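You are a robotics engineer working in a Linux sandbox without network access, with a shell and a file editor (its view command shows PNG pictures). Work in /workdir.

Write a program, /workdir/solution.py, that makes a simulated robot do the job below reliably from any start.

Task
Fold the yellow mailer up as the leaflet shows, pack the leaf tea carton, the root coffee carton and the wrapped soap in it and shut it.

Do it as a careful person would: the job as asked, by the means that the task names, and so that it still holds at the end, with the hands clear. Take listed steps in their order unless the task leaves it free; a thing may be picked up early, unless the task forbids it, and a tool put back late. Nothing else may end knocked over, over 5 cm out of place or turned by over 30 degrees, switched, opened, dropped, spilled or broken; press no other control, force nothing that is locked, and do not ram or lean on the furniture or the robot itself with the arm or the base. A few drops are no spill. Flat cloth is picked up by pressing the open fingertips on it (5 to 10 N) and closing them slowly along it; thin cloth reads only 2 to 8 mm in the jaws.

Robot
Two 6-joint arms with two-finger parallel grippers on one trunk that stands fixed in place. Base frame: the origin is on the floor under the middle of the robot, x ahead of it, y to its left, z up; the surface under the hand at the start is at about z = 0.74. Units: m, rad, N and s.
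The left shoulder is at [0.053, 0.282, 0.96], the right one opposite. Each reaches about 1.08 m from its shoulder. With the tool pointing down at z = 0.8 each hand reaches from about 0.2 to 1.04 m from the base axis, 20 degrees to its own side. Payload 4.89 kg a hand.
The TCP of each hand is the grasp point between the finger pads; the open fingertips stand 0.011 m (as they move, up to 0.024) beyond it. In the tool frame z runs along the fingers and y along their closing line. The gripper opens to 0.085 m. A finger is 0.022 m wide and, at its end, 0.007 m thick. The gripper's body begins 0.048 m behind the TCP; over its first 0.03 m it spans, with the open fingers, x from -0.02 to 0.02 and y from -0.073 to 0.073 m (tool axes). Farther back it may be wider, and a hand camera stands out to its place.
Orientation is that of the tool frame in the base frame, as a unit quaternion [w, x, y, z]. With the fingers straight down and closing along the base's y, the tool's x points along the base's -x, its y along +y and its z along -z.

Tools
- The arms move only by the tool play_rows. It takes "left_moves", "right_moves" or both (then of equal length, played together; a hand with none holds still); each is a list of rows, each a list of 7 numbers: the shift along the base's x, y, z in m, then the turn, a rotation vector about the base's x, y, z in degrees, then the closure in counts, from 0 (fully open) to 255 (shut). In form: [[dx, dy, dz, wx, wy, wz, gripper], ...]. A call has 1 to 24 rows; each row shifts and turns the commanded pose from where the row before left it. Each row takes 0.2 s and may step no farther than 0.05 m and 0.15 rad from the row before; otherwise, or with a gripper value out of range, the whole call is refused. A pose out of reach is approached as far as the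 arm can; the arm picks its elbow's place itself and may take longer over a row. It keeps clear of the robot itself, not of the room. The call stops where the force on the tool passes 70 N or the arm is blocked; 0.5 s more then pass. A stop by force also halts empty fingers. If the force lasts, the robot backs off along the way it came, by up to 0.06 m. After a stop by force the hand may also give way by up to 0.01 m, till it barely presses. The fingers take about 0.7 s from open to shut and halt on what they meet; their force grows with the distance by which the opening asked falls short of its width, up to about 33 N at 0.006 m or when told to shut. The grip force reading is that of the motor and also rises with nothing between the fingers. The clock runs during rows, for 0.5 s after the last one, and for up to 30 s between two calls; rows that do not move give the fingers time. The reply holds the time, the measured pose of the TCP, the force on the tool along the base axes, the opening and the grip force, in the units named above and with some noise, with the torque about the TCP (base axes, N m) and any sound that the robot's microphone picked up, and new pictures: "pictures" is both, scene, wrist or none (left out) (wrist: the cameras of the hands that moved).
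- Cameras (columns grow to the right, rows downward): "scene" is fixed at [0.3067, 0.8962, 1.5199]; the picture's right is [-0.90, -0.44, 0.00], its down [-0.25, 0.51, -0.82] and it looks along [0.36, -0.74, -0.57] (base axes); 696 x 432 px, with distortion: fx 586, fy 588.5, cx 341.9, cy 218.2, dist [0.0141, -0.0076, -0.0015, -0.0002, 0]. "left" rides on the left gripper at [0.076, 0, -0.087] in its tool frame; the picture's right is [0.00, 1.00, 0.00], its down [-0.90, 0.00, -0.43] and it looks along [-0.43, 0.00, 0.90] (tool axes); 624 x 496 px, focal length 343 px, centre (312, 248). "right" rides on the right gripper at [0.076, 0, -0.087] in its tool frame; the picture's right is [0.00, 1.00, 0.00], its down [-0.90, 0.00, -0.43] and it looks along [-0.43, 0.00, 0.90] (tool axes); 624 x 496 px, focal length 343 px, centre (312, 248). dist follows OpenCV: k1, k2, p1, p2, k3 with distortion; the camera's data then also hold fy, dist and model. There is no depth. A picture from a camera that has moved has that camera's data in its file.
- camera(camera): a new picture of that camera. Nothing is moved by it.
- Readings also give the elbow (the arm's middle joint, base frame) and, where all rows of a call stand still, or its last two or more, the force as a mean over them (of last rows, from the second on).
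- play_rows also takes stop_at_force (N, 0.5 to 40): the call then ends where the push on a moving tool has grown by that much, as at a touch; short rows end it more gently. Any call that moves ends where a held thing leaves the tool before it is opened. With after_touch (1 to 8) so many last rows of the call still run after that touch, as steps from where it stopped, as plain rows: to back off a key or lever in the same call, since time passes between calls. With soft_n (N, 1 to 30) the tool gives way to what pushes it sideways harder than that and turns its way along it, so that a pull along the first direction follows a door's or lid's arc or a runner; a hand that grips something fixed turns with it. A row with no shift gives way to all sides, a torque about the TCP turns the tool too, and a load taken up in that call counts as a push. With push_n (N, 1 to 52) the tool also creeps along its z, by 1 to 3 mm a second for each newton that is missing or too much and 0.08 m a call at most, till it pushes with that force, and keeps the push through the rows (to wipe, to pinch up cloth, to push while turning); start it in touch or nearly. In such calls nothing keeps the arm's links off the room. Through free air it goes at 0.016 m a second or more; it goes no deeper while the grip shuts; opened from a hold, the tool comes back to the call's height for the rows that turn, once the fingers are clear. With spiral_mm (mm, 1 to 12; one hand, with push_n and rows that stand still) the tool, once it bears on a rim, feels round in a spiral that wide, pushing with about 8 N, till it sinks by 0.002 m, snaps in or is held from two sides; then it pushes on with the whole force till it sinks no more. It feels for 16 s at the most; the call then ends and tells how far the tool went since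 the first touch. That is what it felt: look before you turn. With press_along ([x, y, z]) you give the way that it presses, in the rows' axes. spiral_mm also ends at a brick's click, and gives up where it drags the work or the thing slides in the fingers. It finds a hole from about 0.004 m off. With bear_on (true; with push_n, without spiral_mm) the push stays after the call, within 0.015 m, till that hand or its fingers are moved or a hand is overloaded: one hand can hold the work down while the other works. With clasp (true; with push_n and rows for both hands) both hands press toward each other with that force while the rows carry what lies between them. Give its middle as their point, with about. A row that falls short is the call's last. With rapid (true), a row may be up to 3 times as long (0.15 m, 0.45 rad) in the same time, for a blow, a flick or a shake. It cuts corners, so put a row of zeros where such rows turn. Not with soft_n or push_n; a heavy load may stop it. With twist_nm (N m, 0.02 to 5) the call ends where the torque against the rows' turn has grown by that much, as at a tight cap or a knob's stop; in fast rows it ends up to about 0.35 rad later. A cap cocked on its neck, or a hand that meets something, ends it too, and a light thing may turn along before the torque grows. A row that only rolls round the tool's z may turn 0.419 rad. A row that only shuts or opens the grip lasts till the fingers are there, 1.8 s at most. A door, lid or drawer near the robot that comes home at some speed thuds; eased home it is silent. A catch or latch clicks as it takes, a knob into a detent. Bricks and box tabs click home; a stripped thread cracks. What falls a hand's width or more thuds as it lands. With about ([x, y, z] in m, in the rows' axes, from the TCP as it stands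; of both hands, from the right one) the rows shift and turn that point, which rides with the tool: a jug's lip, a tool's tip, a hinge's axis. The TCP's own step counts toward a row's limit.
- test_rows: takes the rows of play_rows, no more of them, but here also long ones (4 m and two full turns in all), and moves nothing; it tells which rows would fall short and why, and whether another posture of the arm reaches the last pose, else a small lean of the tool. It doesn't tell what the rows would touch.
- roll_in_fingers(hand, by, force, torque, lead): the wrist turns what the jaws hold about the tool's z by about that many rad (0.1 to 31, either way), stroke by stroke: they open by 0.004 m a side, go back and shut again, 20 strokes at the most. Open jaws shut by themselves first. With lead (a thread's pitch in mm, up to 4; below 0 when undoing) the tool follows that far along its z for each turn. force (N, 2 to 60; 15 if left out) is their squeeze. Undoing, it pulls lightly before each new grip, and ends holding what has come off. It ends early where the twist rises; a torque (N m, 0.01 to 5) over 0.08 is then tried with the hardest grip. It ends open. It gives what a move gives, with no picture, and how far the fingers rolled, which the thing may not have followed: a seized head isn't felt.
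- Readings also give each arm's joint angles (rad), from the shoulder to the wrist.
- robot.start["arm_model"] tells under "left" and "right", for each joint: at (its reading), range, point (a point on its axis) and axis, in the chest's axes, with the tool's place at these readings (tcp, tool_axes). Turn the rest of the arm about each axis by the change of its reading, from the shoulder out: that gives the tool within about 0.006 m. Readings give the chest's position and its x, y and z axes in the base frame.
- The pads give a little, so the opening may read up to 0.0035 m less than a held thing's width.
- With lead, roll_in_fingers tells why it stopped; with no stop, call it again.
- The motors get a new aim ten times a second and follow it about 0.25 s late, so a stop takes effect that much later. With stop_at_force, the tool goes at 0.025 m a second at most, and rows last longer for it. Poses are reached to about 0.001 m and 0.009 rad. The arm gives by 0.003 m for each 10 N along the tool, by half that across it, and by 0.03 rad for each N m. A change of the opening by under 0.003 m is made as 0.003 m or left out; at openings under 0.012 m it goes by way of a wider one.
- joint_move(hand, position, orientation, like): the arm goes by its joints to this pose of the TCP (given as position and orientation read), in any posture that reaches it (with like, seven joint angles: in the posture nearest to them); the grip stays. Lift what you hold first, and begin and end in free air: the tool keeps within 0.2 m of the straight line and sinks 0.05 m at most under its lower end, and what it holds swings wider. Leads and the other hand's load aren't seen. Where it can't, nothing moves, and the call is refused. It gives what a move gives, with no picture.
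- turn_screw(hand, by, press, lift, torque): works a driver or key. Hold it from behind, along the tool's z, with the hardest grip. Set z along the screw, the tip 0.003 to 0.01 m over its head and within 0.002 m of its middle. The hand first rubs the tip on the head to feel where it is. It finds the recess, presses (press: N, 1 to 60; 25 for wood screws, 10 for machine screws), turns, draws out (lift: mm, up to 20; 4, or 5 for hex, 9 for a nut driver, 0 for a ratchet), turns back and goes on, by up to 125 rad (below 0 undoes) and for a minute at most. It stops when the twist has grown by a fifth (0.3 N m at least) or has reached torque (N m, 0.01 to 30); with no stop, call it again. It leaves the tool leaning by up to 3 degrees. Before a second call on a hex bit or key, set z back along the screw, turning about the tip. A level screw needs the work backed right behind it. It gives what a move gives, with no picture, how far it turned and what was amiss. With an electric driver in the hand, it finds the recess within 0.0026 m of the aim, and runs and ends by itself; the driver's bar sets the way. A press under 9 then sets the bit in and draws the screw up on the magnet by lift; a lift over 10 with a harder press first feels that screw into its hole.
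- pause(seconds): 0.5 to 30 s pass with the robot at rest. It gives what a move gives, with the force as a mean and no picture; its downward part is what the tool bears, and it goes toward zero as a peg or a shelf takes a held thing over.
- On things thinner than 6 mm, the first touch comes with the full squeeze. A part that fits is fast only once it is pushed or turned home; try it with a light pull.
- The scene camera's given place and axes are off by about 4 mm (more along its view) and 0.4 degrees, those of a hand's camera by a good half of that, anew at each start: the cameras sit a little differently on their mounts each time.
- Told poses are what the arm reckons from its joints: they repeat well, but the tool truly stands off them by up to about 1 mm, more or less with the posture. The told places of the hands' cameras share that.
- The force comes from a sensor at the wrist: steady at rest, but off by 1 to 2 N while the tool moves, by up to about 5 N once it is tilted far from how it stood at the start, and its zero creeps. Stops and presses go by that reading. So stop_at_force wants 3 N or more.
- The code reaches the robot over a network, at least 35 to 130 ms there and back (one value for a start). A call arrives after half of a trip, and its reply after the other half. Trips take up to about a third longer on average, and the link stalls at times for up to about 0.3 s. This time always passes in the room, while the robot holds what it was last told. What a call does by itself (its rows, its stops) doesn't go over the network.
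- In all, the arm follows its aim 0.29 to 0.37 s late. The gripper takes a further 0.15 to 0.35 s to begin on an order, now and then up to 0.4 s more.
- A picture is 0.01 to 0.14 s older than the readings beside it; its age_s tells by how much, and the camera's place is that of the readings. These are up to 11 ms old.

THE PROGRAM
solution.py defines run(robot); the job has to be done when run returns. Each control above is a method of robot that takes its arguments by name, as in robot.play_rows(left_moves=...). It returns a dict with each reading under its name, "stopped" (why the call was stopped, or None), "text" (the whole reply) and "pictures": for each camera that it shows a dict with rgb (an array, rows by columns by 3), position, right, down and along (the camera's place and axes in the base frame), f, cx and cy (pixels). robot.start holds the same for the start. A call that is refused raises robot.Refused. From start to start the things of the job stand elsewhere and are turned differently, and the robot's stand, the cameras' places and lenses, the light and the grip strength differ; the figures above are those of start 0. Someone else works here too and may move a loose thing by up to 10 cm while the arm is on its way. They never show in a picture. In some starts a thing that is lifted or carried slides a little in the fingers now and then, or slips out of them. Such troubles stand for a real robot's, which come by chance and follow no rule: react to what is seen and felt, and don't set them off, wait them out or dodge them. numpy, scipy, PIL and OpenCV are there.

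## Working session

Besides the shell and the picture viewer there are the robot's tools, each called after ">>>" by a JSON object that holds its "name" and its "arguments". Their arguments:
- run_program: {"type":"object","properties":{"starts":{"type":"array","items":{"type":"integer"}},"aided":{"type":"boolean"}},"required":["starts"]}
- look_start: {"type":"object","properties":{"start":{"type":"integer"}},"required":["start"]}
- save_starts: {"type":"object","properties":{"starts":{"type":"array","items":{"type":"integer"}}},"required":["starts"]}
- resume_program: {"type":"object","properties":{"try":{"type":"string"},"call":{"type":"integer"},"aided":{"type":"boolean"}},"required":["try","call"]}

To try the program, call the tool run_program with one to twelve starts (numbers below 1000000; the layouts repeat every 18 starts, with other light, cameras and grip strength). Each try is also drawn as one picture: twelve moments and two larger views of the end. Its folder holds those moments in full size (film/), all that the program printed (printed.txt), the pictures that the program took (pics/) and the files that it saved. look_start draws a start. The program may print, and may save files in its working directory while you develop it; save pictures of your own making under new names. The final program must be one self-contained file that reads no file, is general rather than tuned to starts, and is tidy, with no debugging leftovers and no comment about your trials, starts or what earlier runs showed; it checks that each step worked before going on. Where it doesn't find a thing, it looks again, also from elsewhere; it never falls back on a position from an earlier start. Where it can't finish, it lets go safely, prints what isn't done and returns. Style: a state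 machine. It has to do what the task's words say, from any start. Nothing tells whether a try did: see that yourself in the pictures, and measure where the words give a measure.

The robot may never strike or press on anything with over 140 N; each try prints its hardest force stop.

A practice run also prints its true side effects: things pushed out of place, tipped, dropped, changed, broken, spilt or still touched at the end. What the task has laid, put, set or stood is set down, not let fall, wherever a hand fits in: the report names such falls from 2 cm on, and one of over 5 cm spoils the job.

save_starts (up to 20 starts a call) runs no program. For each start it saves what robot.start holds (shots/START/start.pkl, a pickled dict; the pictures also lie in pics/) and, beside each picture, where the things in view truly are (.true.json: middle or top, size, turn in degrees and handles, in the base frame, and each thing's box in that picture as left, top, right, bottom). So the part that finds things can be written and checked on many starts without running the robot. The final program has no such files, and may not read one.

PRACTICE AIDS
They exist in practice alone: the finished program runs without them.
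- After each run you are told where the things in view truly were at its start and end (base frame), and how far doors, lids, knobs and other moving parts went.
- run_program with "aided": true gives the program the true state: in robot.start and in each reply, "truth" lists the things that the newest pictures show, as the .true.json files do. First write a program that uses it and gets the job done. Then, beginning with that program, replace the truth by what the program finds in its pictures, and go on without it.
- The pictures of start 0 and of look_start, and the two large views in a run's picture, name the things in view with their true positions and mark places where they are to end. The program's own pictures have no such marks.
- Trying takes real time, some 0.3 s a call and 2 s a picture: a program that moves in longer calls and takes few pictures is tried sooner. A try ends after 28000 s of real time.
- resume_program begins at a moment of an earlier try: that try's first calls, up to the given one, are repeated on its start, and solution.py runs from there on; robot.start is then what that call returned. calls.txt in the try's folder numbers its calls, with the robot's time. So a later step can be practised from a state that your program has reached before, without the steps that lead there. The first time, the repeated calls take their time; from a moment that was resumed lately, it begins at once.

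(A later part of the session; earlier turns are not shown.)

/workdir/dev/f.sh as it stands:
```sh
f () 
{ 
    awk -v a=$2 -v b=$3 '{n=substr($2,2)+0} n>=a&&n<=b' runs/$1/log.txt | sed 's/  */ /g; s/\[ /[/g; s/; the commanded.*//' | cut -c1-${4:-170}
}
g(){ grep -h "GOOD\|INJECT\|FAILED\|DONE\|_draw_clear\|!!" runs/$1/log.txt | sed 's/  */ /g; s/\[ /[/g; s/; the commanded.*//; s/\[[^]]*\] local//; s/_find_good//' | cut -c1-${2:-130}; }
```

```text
truly, parts that move: yellow mailer right inner wall turns from 90 (shut) to 0 (open) degrees: 0 at the start, 0 to 107.4 on the way, 85.4 at the end; yellow mailer right wall top turns from 90 (shut) to 0 (open) degrees: 0 at the start, -0.1 to 98.3 on the way, 94.9 at the end; yellow mailer right back ear turns from 90 (shut) to 0 (open) degrees: 0 at the start, -48.5 to 144.6 on the way, 89.5 at the end; yellow mailer right lid wing turns from 90 (shut) to 0 (open) degrees: 0 at the start, 0 to 157.2 on the way, 91.5 at the end; yellow mailer right outer wall turns from 90 (shut) to 0 (open) degrees: -0 at the start, -0 to 90.1 on the way, 89.6 at the end; yellow mailer left front ear turns from 90 (shut) to 0 (open) degrees: -0 at the start, -29.9 to 158.2 on the way, 89.5 at the end; yellow mailer front wall turns from 90 (shut) to 0 (open) degrees: 0 at the start, -2.9 to 147.6 on the way, 89.2 at the end; yellow mailer left wall top turns from 90 (shut) to 0 (open) degrees: 0 at the start, -0.1 to 98.1 on the way, 84.2 at the end
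The mailer is folded, packed and shut.

start 39: the program ran to its end; ended at 717 s after 432 calls; force stops 0; side effects: none; picture: runs/047_start39/film.png
truly, at the start (base frame, m): yellow mailer middle [0.772, -0.034, 0.741], turned -88.0 degrees; leaf tea carton middle [0.78, 0.273, 0.75], turned -63.0 degrees; yellow mailer inside top [0.776, -0.034, 0.743], turned -88.0 degrees; root coffee carton middle [0.719, -0.35, 0.75], turned 158.0 degrees; wrapped soap middle [0.848, -0.388, 0.749], turned -139.0 degrees; yellow mailer left inner wall middle [0.767, 0.162, 0.741], turned to 0.0 degrees (shut 90.0, open 0.0); yellow mailer right front ear middle [0.693, -0.155, 0.741], turned to -0.0 degrees (shut 90.0, open 0.0); yellow mailer left wall top middle [0.768, 0.129, 0.741], turned to 0.0 degrees (shut 90.0, open 0.0); yellow mailer left front ear middle [0.686, 0.082, 0.741], turned to -0.0 degrees (shut 90.0, open 0.0); yellow mailer right inner wall middle [0.778, -0.23, 0.741], turned to 0.0 degrees (shut 90.0, open 0.0); yellow mailer left outer wall middle [0.769, 0.095, 0.741], turned to -0.0 degrees (shut 90.0, open 0.0); yellow mailer right wall top middle [0.777, -0.197, 0.741], turned to 0.0 degrees (shut 90.0, open 0.0); crank knob middle [0.722, -0.525, 0.754], turned -90.0 degrees; yellow mailer right outer wall middle [0.776, -0.163, 0.741], turned to -0.0 degrees (shut 90.0, open 0.0); yellow mailer left back ear middle [0.852, 0.087, 0.741], turned to 0.0 degrees (shut 90.0, open 0.0); yellow mailer front wall middle [0.688, -0.037, 0.741], turned to 0.0 degrees (shut 90.0, open 0.0)
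truly, at the end (base frame, m): yellow mailer left wall top middle [0.686, 0.073, 0.802], turned to 94.9 degrees (shut 90.0, open 0.0); yellow mailer right wall top middle [0.676, -0.117, 0.803], turned to 86.5 degrees (shut 90.0, open 0.0); yellow mailer left outer wall middle [0.686, 0.076, 0.772], turned to 89.6 degrees (shut 90.0, open 0.0); yellow mailer right outer wall middle [0.675, -0.121, 0.772], turned to 89.6 degrees (shut 90.0, open 0.0); yellow mailer left lid wing middle [0.686, 0.064, 0.778], turned to 91.4 degrees (shut 90.0, open 0.0); yellow mailer left inner wall middle [0.686, 0.069, 0.772], turned to 85.2 degrees (shut 90.0, open 0.0); yellow mailer right lid wing middle [0.677, -0.109, 0.778], turned to 89.8 degrees (shut 90.0, open 0.0); yellow mailer right inner wall middle [0.676, -0.114, 0.773], turned to 92.8 degrees (shut 90.0, open 0.0); yellow mailer lid middle [0.681, -0.022, 0.801], turned to 91.0 degrees (shut 90.0, open 0.0); yellow mailer tuck flap middle [0.63, -0.019, 0.772], turned to 88.6 degrees (shut 90.0, open 0.0); yellow mailer front wall middle [0.627, -0.019, 0.772], turned to 89.3 degrees (shut 90.0, open 0.0); yellow mailer back wall middle [0.734, -0.025, 0.772], turned to 91.1 degrees (shut 90.0, open 0.0); crank knob middle [0.722, -0.525, 0.754], turned -90.0 degrees; knurled nut middle [0.812, -0.525, 0.748], turned -90.0 degrees; mill drawer middle [0.703, -0.605, 0.758], turned -90.0 degrees; mill hopper middle [0.897, -0.58, 0.765], turned -90.0 degrees
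truly, parts that move: yellow mailer left inner wall turns from 90 (shut) to 0 (open) degrees: 0 at the start, 0 to 108.3 on the way, 85.2 at the end; yellow mailer right front ear turns from 90 (shut) to 0 (open) degrees: -0 at the start, -44.8 to 156.3 on the way, 89.5 at the end; yellow mailer left wall top turns from 90 (shut) to 0 (open) degrees: 0 at the start, -0.2 to 98.8 on the way, 94.9 at the end; yellow mailer left front ear turns from 90 (shut) to 0 (open) degrees: -0 at the start, -44.8 to 163.4 on the way, 89.5 at the end; yellow mailer right inner wall turns from 90 (shut) to 0 (open) degrees: 0 at the start, 0 to 108.7 on the way, 92.8 at the end; yellow mailer left outer wall turns from 90 (shut) to 0 (open) degrees: -0 at the start, -0 to 90.4 on the way, 89.6 at the end; yellow mailer right wall top turns from 90 (shut) to 0 (open) degrees: 0 at the start, -0.1 to 98.6 on the way, 86.5 at the end; yellow mailer right outer wall turns from 90 (shut) to 0 (open) degrees: -0 at the start, -0 to 90.4 on the way, 89.6 at the end
The mailer is folded, packed and shut.

start 40: the program ran to its end; ended at 751 s after 458 calls; force stops 0; side effects: none; picture: runs/047_start40/film.png
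truly, at the start (base frame, m): yellow mailer middle [0.714, 0.123, 0.741], turned -88.0 degrees; leaf tea carton middle [0.867, 0.416, 0.75], turned -122.0 degrees; yellow mailer inside top [0.718, 0.123, 0.743], turned -88.0 degrees; root coffee carton middle [0.709, -0.184, 0.75], turned 143.0 degrees; wrapped soap middle [0.832, -0.108, 0.749], turned -17.0 degrees; yellow mailer left inner wall middle [0.708, 0.319, 0.741], turned to 0.0 degrees (shut 90.0, open 0.0); yellow mailer left wall top middle [0.709, 0.286, 0.741], turned to 0.0 degrees (shut 90.0, open 0.0); yellow mailer left front ear middle [0.627, 0.239, 0.741], turned to -0.0 degrees (shut 90.0, open 0.0); yellow mailer left outer wall middle [0.71, 0.252, 0.741], turned to -0.0 degrees (shut 90.0, open 0.0); yellow mailer left back ear middle [0.793, 0.244, 0.741], turned to 0.0 degrees (shut 90.0, open 0.0); yellow mailer front wall middle [0.629, 0.12, 0.741], turned to 0.0 degrees (shut 90.0, open 0.0); yellow mailer right front ear middle [0.634, 0.002, 0.741], turned to -0.0 degrees (shut 90.0, open 0.0); yellow mailer right inner wall middle [0.719, -0.073, 0.741], turned to 0.0 degrees (shut 90.0, open 0.0); yellow mailer left lid wing middle [0.878, 0.237, 0.741], turned to 0.0 degrees (shut 90.0, open 0.0); yellow mailer back wall middle [0.798, 0.125, 0.741], turned to -0.0 degrees (shut 90.0, open 0.0); yellow mailer right wall top middle [0.718, -0.04, 0.741], turned to 0.0 degrees (shut 90.0, open 0.0)
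truly, at the end (base frame, m): yellow mailer left wall top middle [0.674, 0.208, 0.803], turned to 82.5 degrees (shut 90.0, open 0.0); yellow mailer right wall top middle [0.674, 0.017, 0.802], turned to 94.9 degrees (shut 90.0, open 0.0); yellow mailer left outer wall middle [0.674, 0.211, 0.772], turned to 89.6 degrees (shut 90.0, open 0.0); yellow mailer right outer wall middle [0.674, 0.014, 0.772], turned to 89.6 degrees (shut 90.0, open 0.0); yellow mailer left inner wall middle [0.674, 0.204, 0.773], turned to 96.8 degrees (shut 90.0, open 0.0); yellow mailer left lid wing middle [0.675, 0.199, 0.778], turned to 91.3 degrees (shut 90.0, open 0.0); yellow mailer right inner wall middle [0.674, 0.021, 0.772], turned to 85.4 degrees (shut 90.0, open 0.0); yellow mailer right lid wing middle [0.675, 0.027, 0.778], turned to 92.4 degrees (shut 90.0, open 0.0); crank knob middle [0.722, -0.325, 0.754], turned -90.0 degrees; yellow mailer lid middle [0.674, 0.113, 0.8], turned to 91.2 degrees (shut 90.0, open 0.0); yellow mailer back wall middle [0.728, 0.113, 0.772], turned to 91.2 degrees (shut 90.0, open 0.0); yellow mailer front wall middle [0.62, 0.112, 0.772], turned to 89.2 degrees (shut 90.0, open 0.0); knurled nut middle [0.812, -0.325, 0.748], turned -90.0 degrees; mill drawer middle [0.703, -0.405, 0.758], turned -90.0 degrees; mill hopper middle [0.897, -0.38, 0.765], turned -90.0 degrees
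truly, parts that move: yellow mailer left inner wall turns from 90 (shut) to 0 (open) degrees: 0 at the start, 0 to 109.6 on the way, 96.8 at the end; yellow mailer left wall top turns from 90 (shut) to 0 (open) degrees: 0 at the start, -0.1 to 98.2 on the way, 82.5 at the end; yellow mailer left front ear turns from 90 (shut) to 0 (open) degrees: -0 at the start, -37.2 to 154.8 on the way, 89.5 at the end; yellow mailer left outer wall turns from 90 (shut) to 0 (open) degrees: -0 at the start, -0 to 90 on the way, 89.6 at the end; yellow mailer left back ear turns from 90 (shut) to 0 (open) degrees: 0 at the start, -44.7 to 152.6 on the way, 89.5 at the end; yellow mailer front wall turns from 90 (shut) to 0 (open) degrees: 0 at the start, -2.8 to 149.3 on the way, 89.2 at the end; yellow mailer right front ear turns from 90 (shut) to 0 (open) degrees: -0 at the start, -37.2 to 160.4 on the way, 89.5 at the end; yellow mailer right inner wall turns from 90 (shut) to 0 (open) degrees: 0 at the start, 0 to 108.4 on the way, 85.4 at the end
Setback while folding the ears in: the mailer is not where it was.
Setback while rolling the side walls in: the mailer is not where it was.
The mailer is folded, packed and shut.

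start 41: the program ran to its end; ended at 865 s after 508 calls; force stops 0; side effects: none; picture: runs/047_start41/film.png
truly, at the start (base frame, m): yellow mailer middle [0.76, 0.002, 0.741], turned -72.0 degrees; leaf tea carton middle [0.758, 0.307, 0.75], turned -98.0 degrees; yellow mailer inside top [0.764, 0.003, 0.743], turned -72.0 degrees; root coffee carton middle [0.929, -0.233, 0.75], turned 178.0 degrees; wrapped soap middle [0.811, -0.297, 0.749], turned 84.0 degrees; crank knob middle [0.722, -0.425, 0.754], turned -90.0 degrees; mill drawer middle [0.703, -0.505, 0.758], turned -90.0 degrees; knurled nut middle [0.812, -0.425, 0.748], turned -90.0 degrees; yellow mailer right front ear middle [0.718, -0.136, 0.741], turned to -0.0 degrees (shut 90.0, open 0.0); yellow mailer left front ear middle [0.644, 0.089, 0.741], turned to -0.0 degrees (shut 90.0, open 0.0); yellow mailer left inner wall middle [0.699, 0.189, 0.741], turned to 0.0 degrees (shut 90.0, open 0.0); yellow mailer left wall top middle [0.709, 0.157, 0.741], turned to 0.0 degrees (shut 90.0, open 0.0); yellow mailer right inner wall middle [0.821, -0.184, 0.741], turned to 0.0 degrees (shut 90.0, open 0.0); yellow mailer left outer wall middle [0.72, 0.125, 0.741], turned to -0.0 degrees (shut 90.0, open 0.0); yellow mailer right wall top middle [0.81, -0.153, 0.741], turned to 0.0 degrees (shut 90.0, open 0.0); yellow mailer right outer wall middle [0.8, -0.12, 0.741], turned to -0.0 degrees (shut 90.0, open 0.0)
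truly, at the end (base frame, m): yellow mailer right wall top middle [0.669, -0.107, 0.802], turned to 93.8 degrees (shut 90.0, open 0.0); yellow mailer left wall top middle [0.674, 0.084, 0.803], turned to 86.0 degrees (shut 90.0, open 0.0); yellow mailer right outer wall middle [0.669, -0.11, 0.772], turned to 89.6 degrees (shut 90.0, open 0.0); yellow mailer left outer wall middle [0.674, 0.087, 0.772], turned to 89.6 degrees (shut 90.0, open 0.0); yellow mailer right inner wall middle [0.67, -0.103, 0.772], turned to 85.5 degrees (shut 90.0, open 0.0); yellow mailer left inner wall middle [0.674, 0.08, 0.773], turned to 93.3 degrees (shut 90.0, open 0.0); yellow mailer right lid wing middle [0.671, -0.098, 0.778], turned to 92.1 degrees (shut 90.0, open 0.0); yellow mailer left lid wing middle [0.675, 0.075, 0.778], turned to 91.5 degrees (shut 90.0, open 0.0); crank knob middle [0.722, -0.425, 0.754], turned -90.0 degrees; yellow mailer lid middle [0.672, -0.012, 0.8], turned to 91.3 degrees (shut 90.0, open 0.0); knurled nut middle [0.812, -0.425, 0.748], turned -90.0 degrees; yellow mailer back wall middle [0.725, -0.013, 0.772], turned to 91.2 degrees (shut 90.0, open 0.0); yellow mailer tuck flap middle [0.62, -0.01, 0.771], turned to 88.3 degrees (shut 90.0, open 0.0); yellow mailer front wall middle [0.617, -0.01, 0.772], turned to 89.2 degrees (shut 90.0, open 0.0); mill drawer middle [0.703, -0.505, 0.758], turned -90.0 degrees; mill hopper middle [0.897, -0.48, 0.765], turned -90.0 degrees
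truly, parts that move: yellow mailer right front ear turns from 90 (shut) to 0 (open) degrees: -0 at the start, -37.5 to 166.4 on the way, 89.5 at the end; yellow mailer left front ear turns from 90 (shut) to 0 (open) degrees: -0 at the start, -37.5 to 156.7 on the way, 89.5 at the end; yellow mailer left inner wall turns from 90 (shut) to 0 (open) degrees: 0 at the start, 0 to 108.9 on the way, 93.3 at the end; yellow mailer left wall top turns from 90 (shut) to 0 (open) degrees: 0 at the start, -0.1 to 97.9 on the way, 86 at the end; yellow mailer right inner wall turns from 90 (shut) to 0 (open) degrees: 0 at the start, 0 to 106.9 on the way, 85.5 at the end; yellow mailer left outer wall turns from 90 (shut) to 0 (open) degrees: -0 at the start, -0 to 90.4 on the way, 89.6 at the end; yellow mailer right wall top turns from 90 (shut) to 0 (open) degrees: 0 at the start, -0.1 to 98.4 on the way, 93.8 at the end; yellow mailer right outer wall turns from 90 (shut) to 0 (open) degrees: -0 at the start, -0 to 90.1 on the way, 89.6 at the end
Setback while folding the ears in: the right back ear stands at -30 degrees.
Setback while packing the goods: the wrapped soap slipped out of the fingers.
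The mailer is folded, packed and shut.

start 42: the program ran to its end; ended at 760 s after 453 calls; force stops 0; side effects: none; picture: runs/047_start42/film.png
truly, at the start (base frame, m): yellow mailer middle [0.776, 0.22, 0.741], turned -115.0 degrees; leaf tea carton middle [0.798, 0.549, 0.75], turned -77.0 degrees; yellow mailer inside top [0.78, 0.218, 0.743], turned -115.0 degrees; root coffee carton middle [0.914, -0.135, 0.75], turned -103.0 degrees; wrapped soap middle [0.787, -0.072, 0.749], turned 2.0 degrees; yellow mailer front wall middle [0.699, 0.255, 0.741], turned to 0.0 degrees (shut 90.0, open 0.0); yellow mailer right front ear middle [0.651, 0.146, 0.741], turned to -0.0 degrees (shut 90.0, open 0.0); yellow mailer left front ear middle [0.75, 0.362, 0.741], turned to -0.0 degrees (shut 90.0, open 0.0); yellow mailer right outer wall middle [0.722, 0.102, 0.741], turned to -0.0 degrees (shut 90.0, open 0.0); yellow mailer right wall top middle [0.708, 0.071, 0.741], turned to 0.0 degrees (shut 90.0, open 0.0); yellow mailer left outer wall middle [0.83, 0.337, 0.741], turned to -0.0 degrees (shut 90.0, open 0.0); yellow mailer right inner wall middle [0.694, 0.041, 0.741], turned to 0.0 degrees (shut 90.0, open 0.0); yellow mailer left wall top middle [0.844, 0.368, 0.741], turned to 0.0 degrees (shut 90.0, open 0.0); yellow mailer left inner wall middle [0.858, 0.398, 0.741], turned to 0.0 degrees (shut 90.0, open 0.0); yellow mailer back wall middle [0.853, 0.184, 0.741], turned to -0.0 degrees (shut 90.0, open 0.0); yellow mailer right back ear middle [0.802, 0.077, 0.741], turned to 0.0 degrees (shut 90.0, open 0.0)
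truly, at the end (base frame, m): yellow mailer middle [0.722, 0.411, 0.741], turned -88.0 degrees; leaf tea carton middle [0.722, 0.47, 0.753], turned 3.0 degrees; yellow mailer inside top [0.726, 0.411, 0.743], turned -88.0 degrees; root coffee carton middle [0.858, 0.051, 0.75], turned -180.0 degrees; wrapped soap middle [0.787, -0.072, 0.749], turned 2.0 degrees; yellow mailer right lid wing middle [0.759, 0.322, 0.855], turned to 80.9 degrees (shut 90.0, open 0.0); yellow mailer left lid wing middle [0.769, 0.522, 0.855], turned to 9.2 degrees (shut 90.0, open 0.0); yellow mailer right wall top middle [0.726, 0.316, 0.803], turned to 83.6 degrees (shut 90.0, open 0.0); yellow mailer tuck flap middle [0.778, 0.413, 0.934], turned to -0.0 degrees (shut 90.0, open 0.0); yellow mailer left wall top middle [0.719, 0.506, 0.803], turned to 81.5 degrees (shut 90.0, open 0.0); yellow mailer right outer wall middle [0.726, 0.312, 0.772], turned to 89.6 degrees (shut 90.0, open 0.0); yellow mailer right inner wall middle [0.726, 0.319, 0.773], turned to 95.6 degrees (shut 90.0, open 0.0); yellow mailer right front ear middle [0.696, 0.315, 0.771], turned to 89.6 degrees (shut 90.0, open 0.0); yellow mailer right back ear middle [0.757, 0.317, 0.771], turned to 89.5 degrees (shut 90.0, open 0.0); yellow mailer left outer wall middle [0.718, 0.509, 0.772], turned to 89.6 degrees (shut 90.0, open 0.0); yellow mailer left inner wall middle [0.719, 0.502, 0.774], turned to 97.7 degrees (shut 90.0, open 0.0)
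truly, parts that move: yellow mailer front wall turns from 90 (shut) to 0 (open) degrees: 0 at the start, -2.9 to 148.3 on the way, 89.4 at the end; yellow mailer right front ear turns from 90 (shut) to 0 (open) degrees: -0 at the start, -32.8 to 169.2 on the way, 89.6 at the end; yellow mailer left front ear turns from 90 (shut) to 0 (open) degrees: -0 at the start, -32.8 to 159 on the way, 89.5 at the end; yellow mailer right outer wall turns from 90 (shut) to 0 (open) degrees: -0 at the start, -0 to 90.4 on the way, 89.6 at the end; yellow mailer right wall top turns from 90 (shut) to 0 (open) degrees: 0 at the start, -0.1 to 99.4 on the way, 83.6 at the end; yellow mailer left outer wall turns from 90 (shut) to 0 (open) degrees: -0 at the start, -0 to 90 on the way, 89.6 at the end; yellow mailer right inner wall turns from 90 (shut) to 0 (open) degrees: 0 at the start, 0 to 107.1 on the way, 95.6 at the end; yellow mailer left wall top turns from 90 (shut) to 0 (open) degrees: 0 at the start, -0.2 to 98.3 on the way, 81.5 at the end
Setback while rolling the side walls in: the right inner wall is wedged.
Setback while packing the goods: something is in the way of the root coffee carton.
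Setback while packing the goods: something is in the way of the root coffee carton.
Setback while packing the goods: the arm could not finish its move (out of reach).
Setback while packing the goods: the arm could not finish its move (out of reach).
Not done: packing the goods; folding the lid's wings; folding the tuck flap; shutting the lid.

start 43: the program ran to its end; ended at 871 s after 549 calls; force stops 0; side effects: none; picture: runs/047_start43/film.png
truly, at the start (base frame, m): yellow mailer middle [0.782, -0.031, 0.741], turned -90.0 degrees; leaf tea carton middle [0.649, 0.2, 0.75], turned -147.0 degrees; yellow mailer inside top [0.786, -0.031, 0.743], turned -90.0 degrees; root coffee carton middle [0.659, -0.32, 0.75], turned -73.0 degrees; wrapped soap middle [0.975, -0.257, 0.749], turned -53.0 degrees; crank knob middle [0.722, -0.525, 0.754], turned -90.0 degrees; yellow mailer right inner wall middle [0.783, -0.228, 0.741], turned to 0.0 degrees (shut 90.0, open 0.0); yellow mailer right front ear middle [0.7, -0.151, 0.741], turned to -0.0 degrees (shut 90.0, open 0.0); yellow mailer right wall top middle [0.783, -0.194, 0.741], turned to 0.0 degrees (shut 90.0, open 0.0); yellow mailer left front ear middle [0.698, 0.087, 0.741], turned to -0.0 degrees (shut 90.0, open 0.0); knurled nut middle [0.812, -0.525, 0.748], turned -90.0 degrees; yellow mailer right outer wall middle [0.783, -0.16, 0.741], turned to -0.0 degrees (shut 90.0, open 0.0); mill drawer middle [0.703, -0.605, 0.758], turned -90.0 degrees; yellow mailer left inner wall middle [0.781, 0.165, 0.741], turned to 0.0 degrees (shut 90.0, open 0.0); yellow mailer left wall top middle [0.781, 0.131, 0.741], turned to 0.0 degrees (shut 90.0, open 0.0); yellow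 mailer left outer wall middle [0.781, 0.098, 0.741], turned to -0.0 degrees (shut 90.0, open 0.0)
truly, at the end (base frame, m): yellow mailer right wall top middle [0.676, -0.124, 0.803], turned to 81.0 degrees (shut 90.0, open 0.0); yellow mailer left wall top middle [0.673, 0.067, 0.802], turned to 94.9 degrees (shut 90.0, open 0.0); yellow mailer right outer wall middle [0.676, -0.127, 0.772], turned to 89.6 degrees (shut 90.0, open 0.0); yellow mailer right lid wing middle [0.678, -0.114, 0.778], turned to 92.5 degrees (shut 90.0, open 0.0); yellow mailer left outer wall middle [0.673, 0.07, 0.772], turned to 89.6 degrees (shut 90.0, open 0.0); yellow mailer right inner wall middle [0.676, -0.12, 0.774], turned to 98.3 degrees (shut 90.0, open 0.0); yellow mailer left lid wing middle [0.674, 0.059, 0.778], turned to 88.0 degrees (shut 90.0, open 0.0); yellow mailer lid middle [0.675, -0.028, 0.8], turned to 91.5 degrees (shut 90.0, open 0.0); crank knob middle [0.722, -0.525, 0.754], turned -90.0 degrees; yellow mailer tuck flap middle [0.624, -0.029, 0.771], turned to 88.1 degrees (shut 90.0, open 0.0); yellow mailer front wall middle [0.62, -0.029, 0.772], turned to 89.4 degrees (shut 90.0, open 0.0); yellow mailer back wall middle [0.728, -0.027, 0.772], turned to 90.8 degrees (shut 90.0, open 0.0); knurled nut middle [0.812, -0.525, 0.748], turned -90.0 degrees; mill drawer middle [0.703, -0.605, 0.758], turned -90.0 degrees
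truly, parts that move: yellow mailer right inner wall turns from 90 (shut) to 0 (open) degrees: 0 at the start, 0 to 109.1 on the way, 98.3 at the end; yellow mailer right front ear turns from 90 (shut) to 0 (open) degrees: -0 at the start, -34.6 to 160.4 on the way, 89.5 at the end; yellow mailer right wall top turns from 90 (shut) to 0 (open) degrees: 0 at the start, -0.1 to 96 on the way, 81 at the end; yellow mailer left front ear turns from 90 (shut) to 0 (open) degrees: -0 at the start, -34.6 to 165.2 on the way, 89.5 at the end; yellow mailer right outer wall turns from 90 (shut) to 0 (open) degrees: -0 at the start, -0 to 90.3 on the way, 89.6 at the end; yellow mailer left inner wall turns from 90 (shut) to 0 (open) degrees: 0 at the start, 0 to 108.2 on the way, 85.3 at the end; yellow mailer left wall top turns from 90 (shut) to 0 (open) degrees: 0 at the start, -0.1 to 98.3 on the way, 94.9 at the end; yellow mailer left outer wall turns from 90 (shut) to 0 (open) degrees: -0 at the start, -0 to 90.4 on the way, 89.6 at the end
Setback while shutting the lid: the lid stands at 84 degrees.
Setback while shutting the lid: the lid stands at 84 degrees.
Setback while shutting the lid: the lid stands at 84 degrees.
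Setback while shutting the lid: the lid stands at 84 degrees.
Not done: shutting the lid.

start 44: the program ran to its end; ended at 745 s after 459 calls; force stops 0; side effects: none; picture: runs/047_start44/film.png
truly, at the start (base frame, m): yellow mailer middle [0.754, 0.049, 0.741], turned -97.0 degrees; leaf tea carton middle [0.681, 0.331, 0.75], turned 164.0 degrees; yellow mailer inside top [0.758, 0.048, 0.743], turned -97.0 degrees; root coffee carton middle [0.694, -0.244, 0.75], turned 153.0 degrees; wrapped soap middle [0.922, -0.177, 0.749], turned 75.0 degrees; yellow mailer left front ear middle [0.686, 0.177, 0.741], turned to -0.0 degrees (shut 90.0, open 0.0); yellow mailer right inner wall middle [0.73, -0.146, 0.741], turned to 0.0 degrees (shut 90.0, open 0.0); crank knob middle [0.722, -0.425, 0.754], turned -90.0 degrees; yellow mailer right wall top middle [0.734, -0.113, 0.741], turned to 0.0 degrees (shut 90.0, open 0.0); yellow mailer left inner wall middle [0.777, 0.244, 0.741], turned to 0.0 degrees (shut 90.0, open 0.0); yellow mailer left wall top middle [0.773, 0.211, 0.741], turned to 0.0 degrees (shut 90.0, open 0.0); yellow mailer left outer wall middle [0.769, 0.177, 0.741], turned to -0.0 degrees (shut 90.0, open 0.0); yellow mailer right front ear middle [0.657, -0.059, 0.741], turned to -0.0 degrees (shut 90.0, open 0.0); yellow mailer right outer wall middle [0.738, -0.079, 0.741], turned to -0.0 degrees (shut 90.0, open 0.0); yellow mailer front wall middle [0.67, 0.059, 0.741], turned to 0.0 degrees (shut 90.0, open 0.0); mill drawer middle [0.703, -0.505, 0.758], turned -90.0 degrees
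truly, at the end (base frame, m): yellow mailer left wall top middle [0.674, 0.135, 0.803], turned to 81.6 degrees (shut 90.0, open 0.0); yellow mailer right wall top middle [0.673, -0.056, 0.802], turned to 93.8 degrees (shut 90.0, open 0.0); yellow mailer left outer wall middle [0.674, 0.138, 0.772], turned to 89.6 degrees (shut 90.0, open 0.0); yellow mailer right outer wall middle [0.673, -0.059, 0.772], turned to 89.6 degrees (shut 90.0, open 0.0); yellow mailer left inner wall middle [0.674, 0.131, 0.774], turned to 97.6 degrees (shut 90.0, open 0.0); yellow mailer left lid wing middle [0.675, 0.125, 0.778], turned to 93.4 degrees (shut 90.0, open 0.0); yellow mailer right inner wall middle [0.673, -0.052, 0.772], turned to 85.5 degrees (shut 90.0, open 0.0); yellow mailer right lid wing middle [0.675, -0.046, 0.778], turned to 93.6 degrees (shut 90.0, open 0.0); yellow mailer lid middle [0.674, 0.04, 0.8], turned to 91.4 degrees (shut 90.0, open 0.0); crank knob middle [0.722, -0.425, 0.754], turned -90.0 degrees; yellow mailer tuck flap middle [0.623, 0.04, 0.771], turned to 88.2 degrees (shut 90.0, open 0.0); yellow mailer front wall middle [0.62, 0.04, 0.772], turned to 89.3 degrees (shut 90.0, open 0.0); yellow mailer back wall middle [0.727, 0.039, 0.772], turned to 91.1 degrees (shut 90.0, open 0.0); knurled nut middle [0.812, -0.425, 0.748], turned -90.0 degrees; mill drawer middle [0.703, -0.505, 0.758], turned -90.0 degrees; mill hopper middle [0.897, -0.48, 0.765], turned -90.0 degrees
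truly, parts that move: yellow mailer left front ear turns from 90 (shut) to 0 (open) degrees: -0 at the start, -41.5 to 158.6 on the way, 89.5 at the end; yellow mailer right inner wall turns from 90 (shut) to 0 (open) degrees: 0 at the start, 0 to 108.4 on the way, 85.5 at the end; yellow mailer right wall top turns from 90 (shut) to 0 (open) degrees: 0 at the start, -0.1 to 98.6 on the way, 93.8 at the end; yellow mailer left inner wall turns from 90 (shut) to 0 (open) degrees: 0 at the start, 0 to 108.3 on the way, 97.6 at the end; yellow mailer left wall top turns from 90 (shut) to 0 (open) degrees: 0 at the start, -0.1 to 97.8 on the way, 81.6 at the end; yellow mailer left outer wall turns from 90 (shut) to 0 (open) degrees: -0 at the start, -0 to 90.4 on the way, 89.6 at the end; yellow mailer right front ear turns from 90 (shut) to 0 (open) degrees: -0 at the start, -41.5 to 164 on the way, 89.6 at the end; yellow mailer right outer wall turns from 90 (shut) to 0 (open) degrees: -0 at the start, -0 to 90.4 on the way, 89.6 at the end
The mailer is folded, packed and shut.

start 45: the program ran to its end; ended at 713 s after 445 calls; force stops 0; side effects: none; picture: runs/047_start45/film.png
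truly, at the start (base frame, m): yellow mailer middle [0.736, 0.125, 0.741], turned -111.0 degrees; leaf tea carton middle [0.9, 0.383, 0.75], turned 174.0 degrees; yellow mailer inside top [0.74, 0.123, 0.743], turned -111.0 degrees; root coffee carton middle [0.682, -0.168, 0.75], turned 1.0 degrees; wrapped soap middle [0.947, -0.106, 0.749], turned 152.0 degrees; crank knob middle [0.722, -0.325, 0.754], turned -90.0 degrees; knurled nut middle [0.812, -0.325, 0.748], turned -90.0 degrees; mill drawer middle [0.703, -0.405, 0.758], turned -90.0 degrees; yellow mailer left front ear middle [0.701, 0.265, 0.741], turned to -0.0 degrees (shut 90.0, open 0.0); yellow mailer right inner wall middle [0.665, -0.058, 0.741], turned to 0.0 degrees (shut 90.0, open 0.0); mill hopper middle [0.897, -0.38, 0.765], turned -90.0 degrees; yellow mailer right wall top middle [0.677, -0.027, 0.741], turned to 0.0 degrees (shut 90.0, open 0.0); yellow mailer front wall middle [0.657, 0.155, 0.741], turned to 0.0 degrees (shut 90.0, open 0.0); yellow mailer right back ear middle [0.771, -0.016, 0.741], turned to 0.0 degrees (shut 90.0, open 0.0); yellow mailer right outer wall middle [0.689, 0.004, 0.741], turned to -0.0 degrees (shut 90.0, open 0.0); yellow mailer right lid wing middle [0.853, -0.038, 0.741], turned to 0.0 degrees (shut 90.0, open 0.0)
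truly, at the end (base frame, m): yellow mailer middle [0.674, 0.12, 0.741], turned -90.0 degrees; yellow mailer left wall top middle [0.675, 0.215, 0.803], turned to 81.3 degrees (shut 90.0, open 0.0); yellow mailer right wall top middle [0.674, 0.025, 0.802], turned to 94.9 degrees (shut 90.0, open 0.0); yellow mailer left outer wall middle [0.675, 0.219, 0.772], turned to 89.6 degrees (shut 90.0, open 0.0); yellow mailer right outer wall middle [0.674, 0.022, 0.772], turned to 89.6 degrees (shut 90.0, open 0.0); yellow mailer left inner wall middle [0.675, 0.212, 0.774], turned to 97.9 degrees (shut 90.0, open 0.0); yellow mailer left lid wing middle [0.676, 0.206, 0.778], turned to 92.1 degrees (shut 90.0, open 0.0); yellow mailer right inner wall middle [0.674, 0.028, 0.772], turned to 85.4 degrees (shut 90.0, open 0.0); yellow mailer right lid wing middle [0.675, 0.034, 0.778], turned to 91.0 degrees (shut 90.0, open 0.0); crank knob middle [0.722, -0.325, 0.754], turned -90.0 degrees; yellow mailer lid middle [0.675, 0.12, 0.8], turned to 91.3 degrees (shut 90.0, open 0.0); yellow mailer tuck flap middle [0.623, 0.12, 0.771], turned to 88.2 degrees (shut 90.0, open 0.0); yellow mailer front wall middle [0.62, 0.12, 0.772], turned to 89.2 degrees (shut 90.0, open 0.0); yellow mailer back wall middle [0.728, 0.12, 0.772], turned to 91.2 degrees (shut 90.0, open 0.0); knurled nut middle [0.812, -0.325, 0.748], turned -90.0 degrees; mill drawer middle [0.703, -0.405, 0.758], turned -90.0 degrees
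truly, parts that move: yellow mailer left front ear turns from 90 (shut) to 0 (open) degrees: -0 at the start, -52.3 to 157.7 on the way, 89.5 at the end; yellow mailer right inner wall turns from 90 (shut) to 0 (open) degrees: 0 at the start, 0 to 109.5 on the way, 85.4 at the end; yellow mailer right wall top turns from 90 (shut) to 0 (open) degrees: 0 at the start, -0.2 to 98.8 on the way, 94.9 at the end; yellow mailer front wall turns from 90 (shut) to 0 (open) degrees: 0 at the start, -3.1 to 153.3 on the way, 89.2 at the end; yellow mailer right back ear turns from 90 (shut) to 0 (open) degrees: 0 at the start, -20.4 to 156.5 on the way, 89.5 at the end; yellow mailer right outer wall turns from 90 (shut) to 0 (open) degrees: -0 at the start, -0 to 90.4 on the way, 89.6 at the end; yellow mailer right lid wing turns from 90 (shut) to 0 (open) degrees: 0 at the start, -1.2 to 156.6 on the way, 91 at the end; yellow mailer left wall top turns from 90 (shut) to 0 (open) degrees: 0 at the start, -0.1 to 98.6 on the way, 81.3 at the end
The mailer is folded, packed and shut.

start 46: the program ran to its end; ended at 843 s after 526 calls; force stops 0; side effects: none; picture: runs/047_start46/film.png
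truly, at the start (base frame, m): yellow mailer middle [0.772, 0.152, 0.741], turned -85.0 degrees; leaf tea carton middle [0.992, 0.375, 0.75], turned 24.0 degrees; yellow mailer inside top [0.776, 0.153, 0.743], turned -85.0 degrees; root coffee carton middle [0.789, -0.168, 0.75], turned -173.0 degrees; wrapped soap middle [0.947, -0.05, 0.749], turned -126.0 degrees; yellow mailer left front ear middle [0.679, 0.263, 0.741], turned to -0.0 degrees (shut 90.0, open 0.0); yellow mailer left inner wall middle [0.755, 0.348, 0.741], turned to 0.0 degrees (shut 90.0, open 0.0); yellow mailer left wall top middle [0.758, 0.315, 0.741], turned to 0.0 degrees (shut 90.0, open 0.0); yellow mailer right front ear middle [0.699, 0.027, 0.741], turned to -0.0 degrees (shut 90.0, open 0.0); yellow mailer right inner wall middle [0.789, -0.043, 0.741], turned to 0.0 degrees (shut 90.0, open 0.0); yellow mailer left outer wall middle [0.761, 0.281, 0.741], turned to -0.0 degrees (shut 90.0, open 0.0); yellow mailer right wall top middle [0.786, -0.01, 0.741], turned to 0.0 degrees (shut 90.0, open 0.0); crank knob middle [0.772, -0.325, 0.754], turned -90.0 degrees; yellow mailer front wall middle [0.688, 0.145, 0.741], turned to 0.0 degrees (shut 90.0, open 0.0); yellow mailer right outer wall middle [0.783, 0.024, 0.741], turned to -0.0 degrees (shut 90.0, open 0.0); yellow mailer left back ear middle [0.844, 0.278, 0.741], turned to 0.0 degrees (shut 90.0, open 0.0)
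truly, at the end (base frame, m): yellow mailer left wall top middle [0.724, 0.241, 0.803], turned to 82.4 degrees (shut 90.0, open 0.0); yellow mailer right wall top middle [0.723, 0.05, 0.802], turned to 93.8 degrees (shut 90.0, open 0.0); yellow mailer left outer wall middle [0.724, 0.244, 0.772], turned to 89.6 degrees (shut 90.0, open 0.0); yellow mailer left lid wing middle [0.725, 0.231, 0.778], turned to 94.3 degrees (shut 90.0, open 0.0); yellow mailer left inner wall middle [0.724, 0.237, 0.773], turned to 96.8 degrees (shut 90.0, open 0.0); yellow mailer right outer wall middle [0.723, 0.047, 0.772], turned to 89.6 degrees (shut 90.0, open 0.0); yellow mailer right lid wing middle [0.724, 0.059, 0.778], turned to 90.5 degrees (shut 90.0, open 0.0); yellow mailer right inner wall middle [0.723, 0.054, 0.772], turned to 85.5 degrees (shut 90.0, open 0.0); yellow mailer lid middle [0.724, 0.145, 0.8], turned to 91.5 degrees (shut 90.0, open 0.0); crank knob middle [0.772, -0.325, 0.754], turned -90.0 degrees; yellow mailer front wall middle [0.669, 0.146, 0.772], turned to 89.4 degrees (shut 90.0, open 0.0); yellow mailer tuck flap middle [0.672, 0.146, 0.771], turned to 88.0 degrees (shut 90.0, open 0.0); yellow mailer back wall middle [0.777, 0.145, 0.772], turned to 90.9 degrees (shut 90.0, open 0.0); knurled nut middle [0.862, -0.325, 0.748], turned -90.0 degrees; mill drawer middle [0.753, -0.405, 0.758], turned -90.0 degrees; mill hopper middle [0.947, -0.38, 0.765], turned -90.0 degrees
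truly, parts that move: yellow mailer left front ear turns from 90 (shut) to 0 (open) degrees: -0 at the start, -28.6 to 161 on the way, 89.5 at the end; yellow mailer left inner wall turns from 90 (shut) to 0 (open) degrees: 0 at the start, 0 to 108.4 on the way, 96.8 at the end; yellow mailer left wall top turns from 90 (shut) to 0 (open) degrees: 0 at the start, -0.1 to 97.3 on the way, 82.4 at the end; yellow mailer right front ear turns from 90 (shut) to 0 (open) degrees: -0 at the start, -28.6 to 154.2 on the way, 89.5 at the end; yellow mailer right inner wall turns from 90 (shut) to 0 (open) degrees: 0 at the start, 0 to 107.5 on the way, 85.5 at the end; yellow mailer left outer wall turns from 90 (shut) to 0 (open) degrees: -0 at the start, -0 to 89.9 on the way, 89.6 at the end; yellow mailer right wall top turns from 90 (shut) to 0 (open) degrees: 0 at the start, -0.1 to 98.5 on the way, 93.8 at the end; yellow mailer front wall turns from 90 (shut) to 0 (open) degrees: 0 at the start, -3 to 147.3 on the way, 89.4 at the end
Setback while shutting the lid: the lid stands at 84 degrees.
Setback while shutting the lid: the lid stands at 84 degrees.
Setback while shutting the lid: the lid stands at 84 degrees.
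Setback while shutting the lid: the lid stands at 84 degrees.
Not done: shutting the lid.

start 47: the program ran to its end; ended at 796 s after 496 calls; force stops 0; side effects: none; picture: runs/047_start47/film.png
truly, at the start (base frame, m): yellow mailer middle [0.77, 0.107, 0.741], turned -118.0 degrees; leaf tea carton middle [0.735, 0.371, 0.75], turned 110.0 degrees; yellow mailer inside top [0.773, 0.105, 0.743], turned -118.0 degrees; root coffee carton middle [0.964, -0.152, 0.75], turned -48.0 degrees; wrapped soap middle [0.759, -0.144, 0.749], turned -89.0 degrees; yellow mailer left front ear middle [0.753, 0.25, 0.741], turned to -0.0 degrees (shut 90.0, open 0.0); yellow mailer right inner wall middle [0.676, -0.066, 0.741], turned to 0.0 degrees (shut 90.0, open 0.0); yellow mailer front wall middle [0.695, 0.147, 0.741], turned to 0.0 degrees (shut 90.0, open 0.0); yellow mailer right wall top middle [0.692, -0.037, 0.741], turned to 0.0 degrees (shut 90.0, open 0.0); yellow mailer right front ear middle [0.64, 0.042, 0.741], turned to -0.0 degrees (shut 90.0, open 0.0); yellow mailer right outer wall middle [0.708, -0.007, 0.741], turned to -0.0 degrees (shut 90.0, open 0.0); yellow mailer left outer wall middle [0.831, 0.22, 0.741], turned to -0.0 degrees (shut 90.0, open 0.0); yellow mailer left wall top middle [0.847, 0.25, 0.741], turned to 0.0 degrees (shut 90.0, open 0.0); yellow mailer left inner wall middle [0.863, 0.279, 0.741], turned to 0.0 degrees (shut 90.0, open 0.0); yellow mailer right back ear middle [0.786, -0.037, 0.741], turned to 0.0 degrees (shut 90.0, open 0.0)
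truly, at the end (base frame, m): yellow mailer left wall top middle [0.726, 0.197, 0.803], turned to 86.7 degrees (shut 90.0, open 0.0); yellow mailer right wall top middle [0.725, 0.007, 0.802], turned to 93.7 degrees (shut 90.0, open 0.0); yellow mailer left outer wall middle [0.726, 0.2, 0.772], turned to 89.6 degrees (shut 90.0, open 0.0); yellow mailer right outer wall middle [0.725, 0.003, 0.772], turned to 89.6 degrees (shut 90.0, open 0.0); yellow mailer left inner wall middle [0.726, 0.193, 0.773], turned to 92.6 degrees (shut 90.0, open 0.0); yellow mailer left lid wing middle [0.727, 0.187, 0.778], turned to 93.3 degrees (shut 90.0, open 0.0); yellow mailer right inner wall middle [0.725, 0.01, 0.772], turned to 85.6 degrees (shut 90.0, open 0.0); yellow mailer right lid wing middle [0.726, 0.016, 0.778], turned to 92.6 degrees (shut 90.0, open 0.0); yellow mailer lid middle [0.726, 0.102, 0.801], turned to 90.8 degrees (shut 90.0, open 0.0); yellow mailer tuck flap middle [0.674, 0.102, 0.772], turned to 88.8 degrees (shut 90.0, open 0.0); yellow mailer front wall middle [0.671, 0.102, 0.772], turned to 89.2 degrees (shut 90.0, open 0.0); yellow mailer back wall middle [0.779, 0.102, 0.772], turned to 91.2 degrees (shut 90.0, open 0.0); crank knob middle [0.772, -0.375, 0.754], turned -90.0 degrees; knurled nut middle [0.862, -0.375, 0.748], turned -90.0 degrees; mill drawer middle [0.753, -0.455, 0.758], turned -90.0 degrees; mill hopper middle [0.947, -0.43, 0.765], turned -90.0 degrees
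truly, parts that move: yellow mailer left front ear turns from 90 (shut) to 0 (open) degrees: -0 at the start, -34.2 to 158.5 on the way, 89.5 at the end; yellow mailer right inner wall turns from 90 (shut) to 0 (open) degrees: 0 at the start, 0 to 107.1 on the way, 85.6 at the end; yellow mailer front wall turns from 90 (shut) to 0 (open) degrees: 0 at the start, -3 to 148.6 on the way, 89.2 at the end; yellow mailer right wall top turns from 90 (shut) to 0 (open) degrees: 0 at the start, -0.1 to 98.6 on the way, 93.7 at the end; yellow mailer right front ear turns from 90 (shut) to 0 (open) degrees: -0 at the start, -34.2 to 160.8 on the way, 89.5 at the end; yellow mailer right outer wall turns from 90 (shut) to 0 (open) degrees: -0 at the start, -0 to 90.4 on the way, 89.6 at the end; yellow mailer left outer wall turns from 90 (shut) to 0 (open) degrees: -0 at the start, -0 to 90.2 on the way, 89.6 at the end; yellow mailer left wall top turns from 90 (shut) to 0 (open) degrees: 0 at the start, -0.1 to 97.4 on the way, 86.7 at the end
The mailer is folded, packed and shut.
```

```bash
cd /workdir
cp -r src tmp/src_047; grep -h CREEP runs/047*/log.txt | cut -c1-200; . dev/f.sh; g 047_start42 140 | tail -n +8 | head -40
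```

```text
772s #447 CREEP {'lid': 91.5, 'flap': 88.1, 'front wall': 89.4, 'back wall': 91.0} {'lid': 91.5, 'flap': 88.1, 'front wall': 89.4, 'back wall': 91.0}
758s #445 CREEP {'lid': 91.3, 'flap': 88.3, 'front wall': 89.3, 'back wall': 91.1} {'lid': 91.3, 'flap': 88.3, 'front wall': 89.3, 'back wall': 91.1}
784s #487 CREEP {'lid': 90.8, 'flap': 88.8, 'front wall': 89.2, 'back wall': 91.2} {'lid': 90.8, 'flap': 88.8, 'front wall': 89.2, 'back wall': 91.2}
716s #432 CREEP {'lid': 91.0, 'flap': 88.6, 'front wall': 89.3, 'back wall': 91.1} {'lid': 91.0, 'flap': 88.6, 'front wall': 89.3, 'back wall': 91.1}
751s #458 CREEP {'lid': 91.2, 'flap': 88.4, 'front wall': 89.2, 'back wall': 91.2} {'lid': 91.2, 'flap': 88.4, 'front wall': 89.2, 'back wall': 91.2}
864s #508 CREEP {'lid': 91.3, 'flap': 88.3, 'front wall': 89.2, 'back wall': 91.2} {'lid': 91.3, 'flap': 88.3, 'front wall': 89.2, 'back wall': 91.2}
745s #459 CREEP {'lid': 91.4, 'front wall': 89.3, 'back wall': 91.1} {'lid': 91.4, 'front wall': 89.3, 'back wall': 91.1}
713s #445 CREEP {'lid': 91.3, 'flap': 88.2, 'front wall': 89.2, 'back wall': 91.2} {'lid': 91.3, 'flap': 88.2, 'front wall': 89.2, 'back wall': 91.2}
796s #496 CREEP {'lid': 90.8, 'flap': 88.8, 'front wall': 89.2, 'back wall': 91.2} {'lid': 90.8, 'flap': 88.8, 'front wall': 89.2, 'back wall': 91.2}
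48s #31 GOOD  soap  [131.5 -259.6 25.9] score 1.68 z 0.749 err [-0.5 0.3 -0.9]
55s #38 DONE MAKE_ROOM resume at 35 
133s #89 DONE BACK_WALL resume at 86 LBE=-20 LW=19 RBE=-20
173s #110 DONE FRONT_WALL resume at 107 LBE=-20 LFE=-14 LW=19 RBE=-20 RFE=-14
342s #211 DONE EARS resume at 208 LBE=87 LFE=90 LW=9 RBE=79 RFE=97 RW=13
381s #230 mv _side_wall:1379 L[-17.2 94.3 65.4] F[-0.8 0.8 12.3] w0.0 g29.1 !!heard: click, click
463s #279 FAILED SIDE_WALLS the right inner wall is wedged
474s #282 mv let_go:1485 R[-23. -95. 126.2] F[-0.2 -0.5 -0.2] w19.6 !!stopped in row 9 (right hand): the held thing left the tool
518s #305 mv _side_wall:1379 R[-17.5 -93.6 65.5] F[-4.3 -2.1 13.6] w0.0 g29.5 !!heard: click, click
529s #311 DONE SIDE_WALLS resume at 308 LBE=90 LIW=98 LOW=90 LWT=81 LW=9 RBE=90 RFE=90 RIW=96 ROW=90 RWT=84 RW=62
551s #324 GOOD  tea  [75.3 319.3 -76.9] score 1.50 z 0.75 err [1.1 -1.2 -0.2]
556s #327 GOOD _still_there tea  [75.3 319.2 -76.9] score 1.49 z 0.75 err [1.2 -1.3 -0.2]
576s #340 GOOD  tea  [5.9 30.5 -0.4] score 1.57 z 0.753 err [3. 0.3 -0.4]
586s #345 GOOD  tea  [5.5 58.4 -0. ] score 1.53 z 0.753 err [3.5 1.2 -0.1]
593s #348 GOOD  coffee  [191.3 -364.7 77. ] score 1.40 z 0.75 err [-0.9 0. -0.1]
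598s #351 GOOD _still_there coffee  [191.9 -363.7 76.9] score 1.47 z 0.75 err [-0.3 1. -0.2]
613s #361 mv _carry:1133 R[7.7 -30.8 74.8] F[-0.1 -2.2 1. ] w41.6 g8.9 !!stopped in row 3 (right hand): the force on the tool changed by as 
614s #362 mv _carry:1133 R[7.8 -30.3 74.1] F[0. -1.6 0.2] w42.0 g9.5 !!stopped in row 2 (right hand): the force on the tool changed by as mu
615s #363 FAILED PACK something is in the way of the root coffee carton
642s #380 GOOD  coffee  [98.1 -317.8 -6.1] score 1.53 z 0.75 err [-1.4 -0.7 -0.3]
646s #383 GOOD _still_there coffee  [99.7 -317.2 -5.6] score 1.46 z 0.75 err [0.1 0.1 0.3]
661s #393 mv _carry:1133 R[7.4 -30.8 74.7] F[-0.9 -1.9 1.5] w41.6 g10.4 !!stopped in row 3 (right hand): the force on the tool changed by as
662s #394 mv _carry:1133 R[7.4 -30.7 74.3] F[-0.9 -2.5 0.9] w41.6 g10.5 !!stopped in row 2 (right hand): the force on the tool changed by as
663s #395 FAILED PACK something is in the way of the root coffee carton
710s #423 GOOD  coffee  [136.7 -376.9 0.1] score 1.51 z 0.75 err [-0.5 -0.9 -0.2]
714s #426 GOOD _still_there coffee  [137.2 -375.7 0.2] score 1.47 z 0.75 err [0.1 0.3 -0.1]
727s #435 mv _carry:1133 R[-7.9 -78.3 91. ] F[-0.3 -1.9 0. ] w41.6 g8.9 !!right hand out of reach, approached as far as the arm can: row 7 (
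727s #435 FAILED PACK the arm could not finish its move (out of reach)
755s #451 mv :1025 R[-9.5 -255.3 257.2] F[-0.1 0.4 0.2] w84.8 !!right hand out of reach, approached as far as the arm can: row 12 (row 12: j
755s #451 FAILED PACK the arm could not finish its move (out of reach)
760s #453 mv let_go:1488 R[-10.9 -256.4 260.2] F[0.1 0.3 0.3] w84.8 !!right hand out of reach, approached as far as the arm can: row 1 (row 
```

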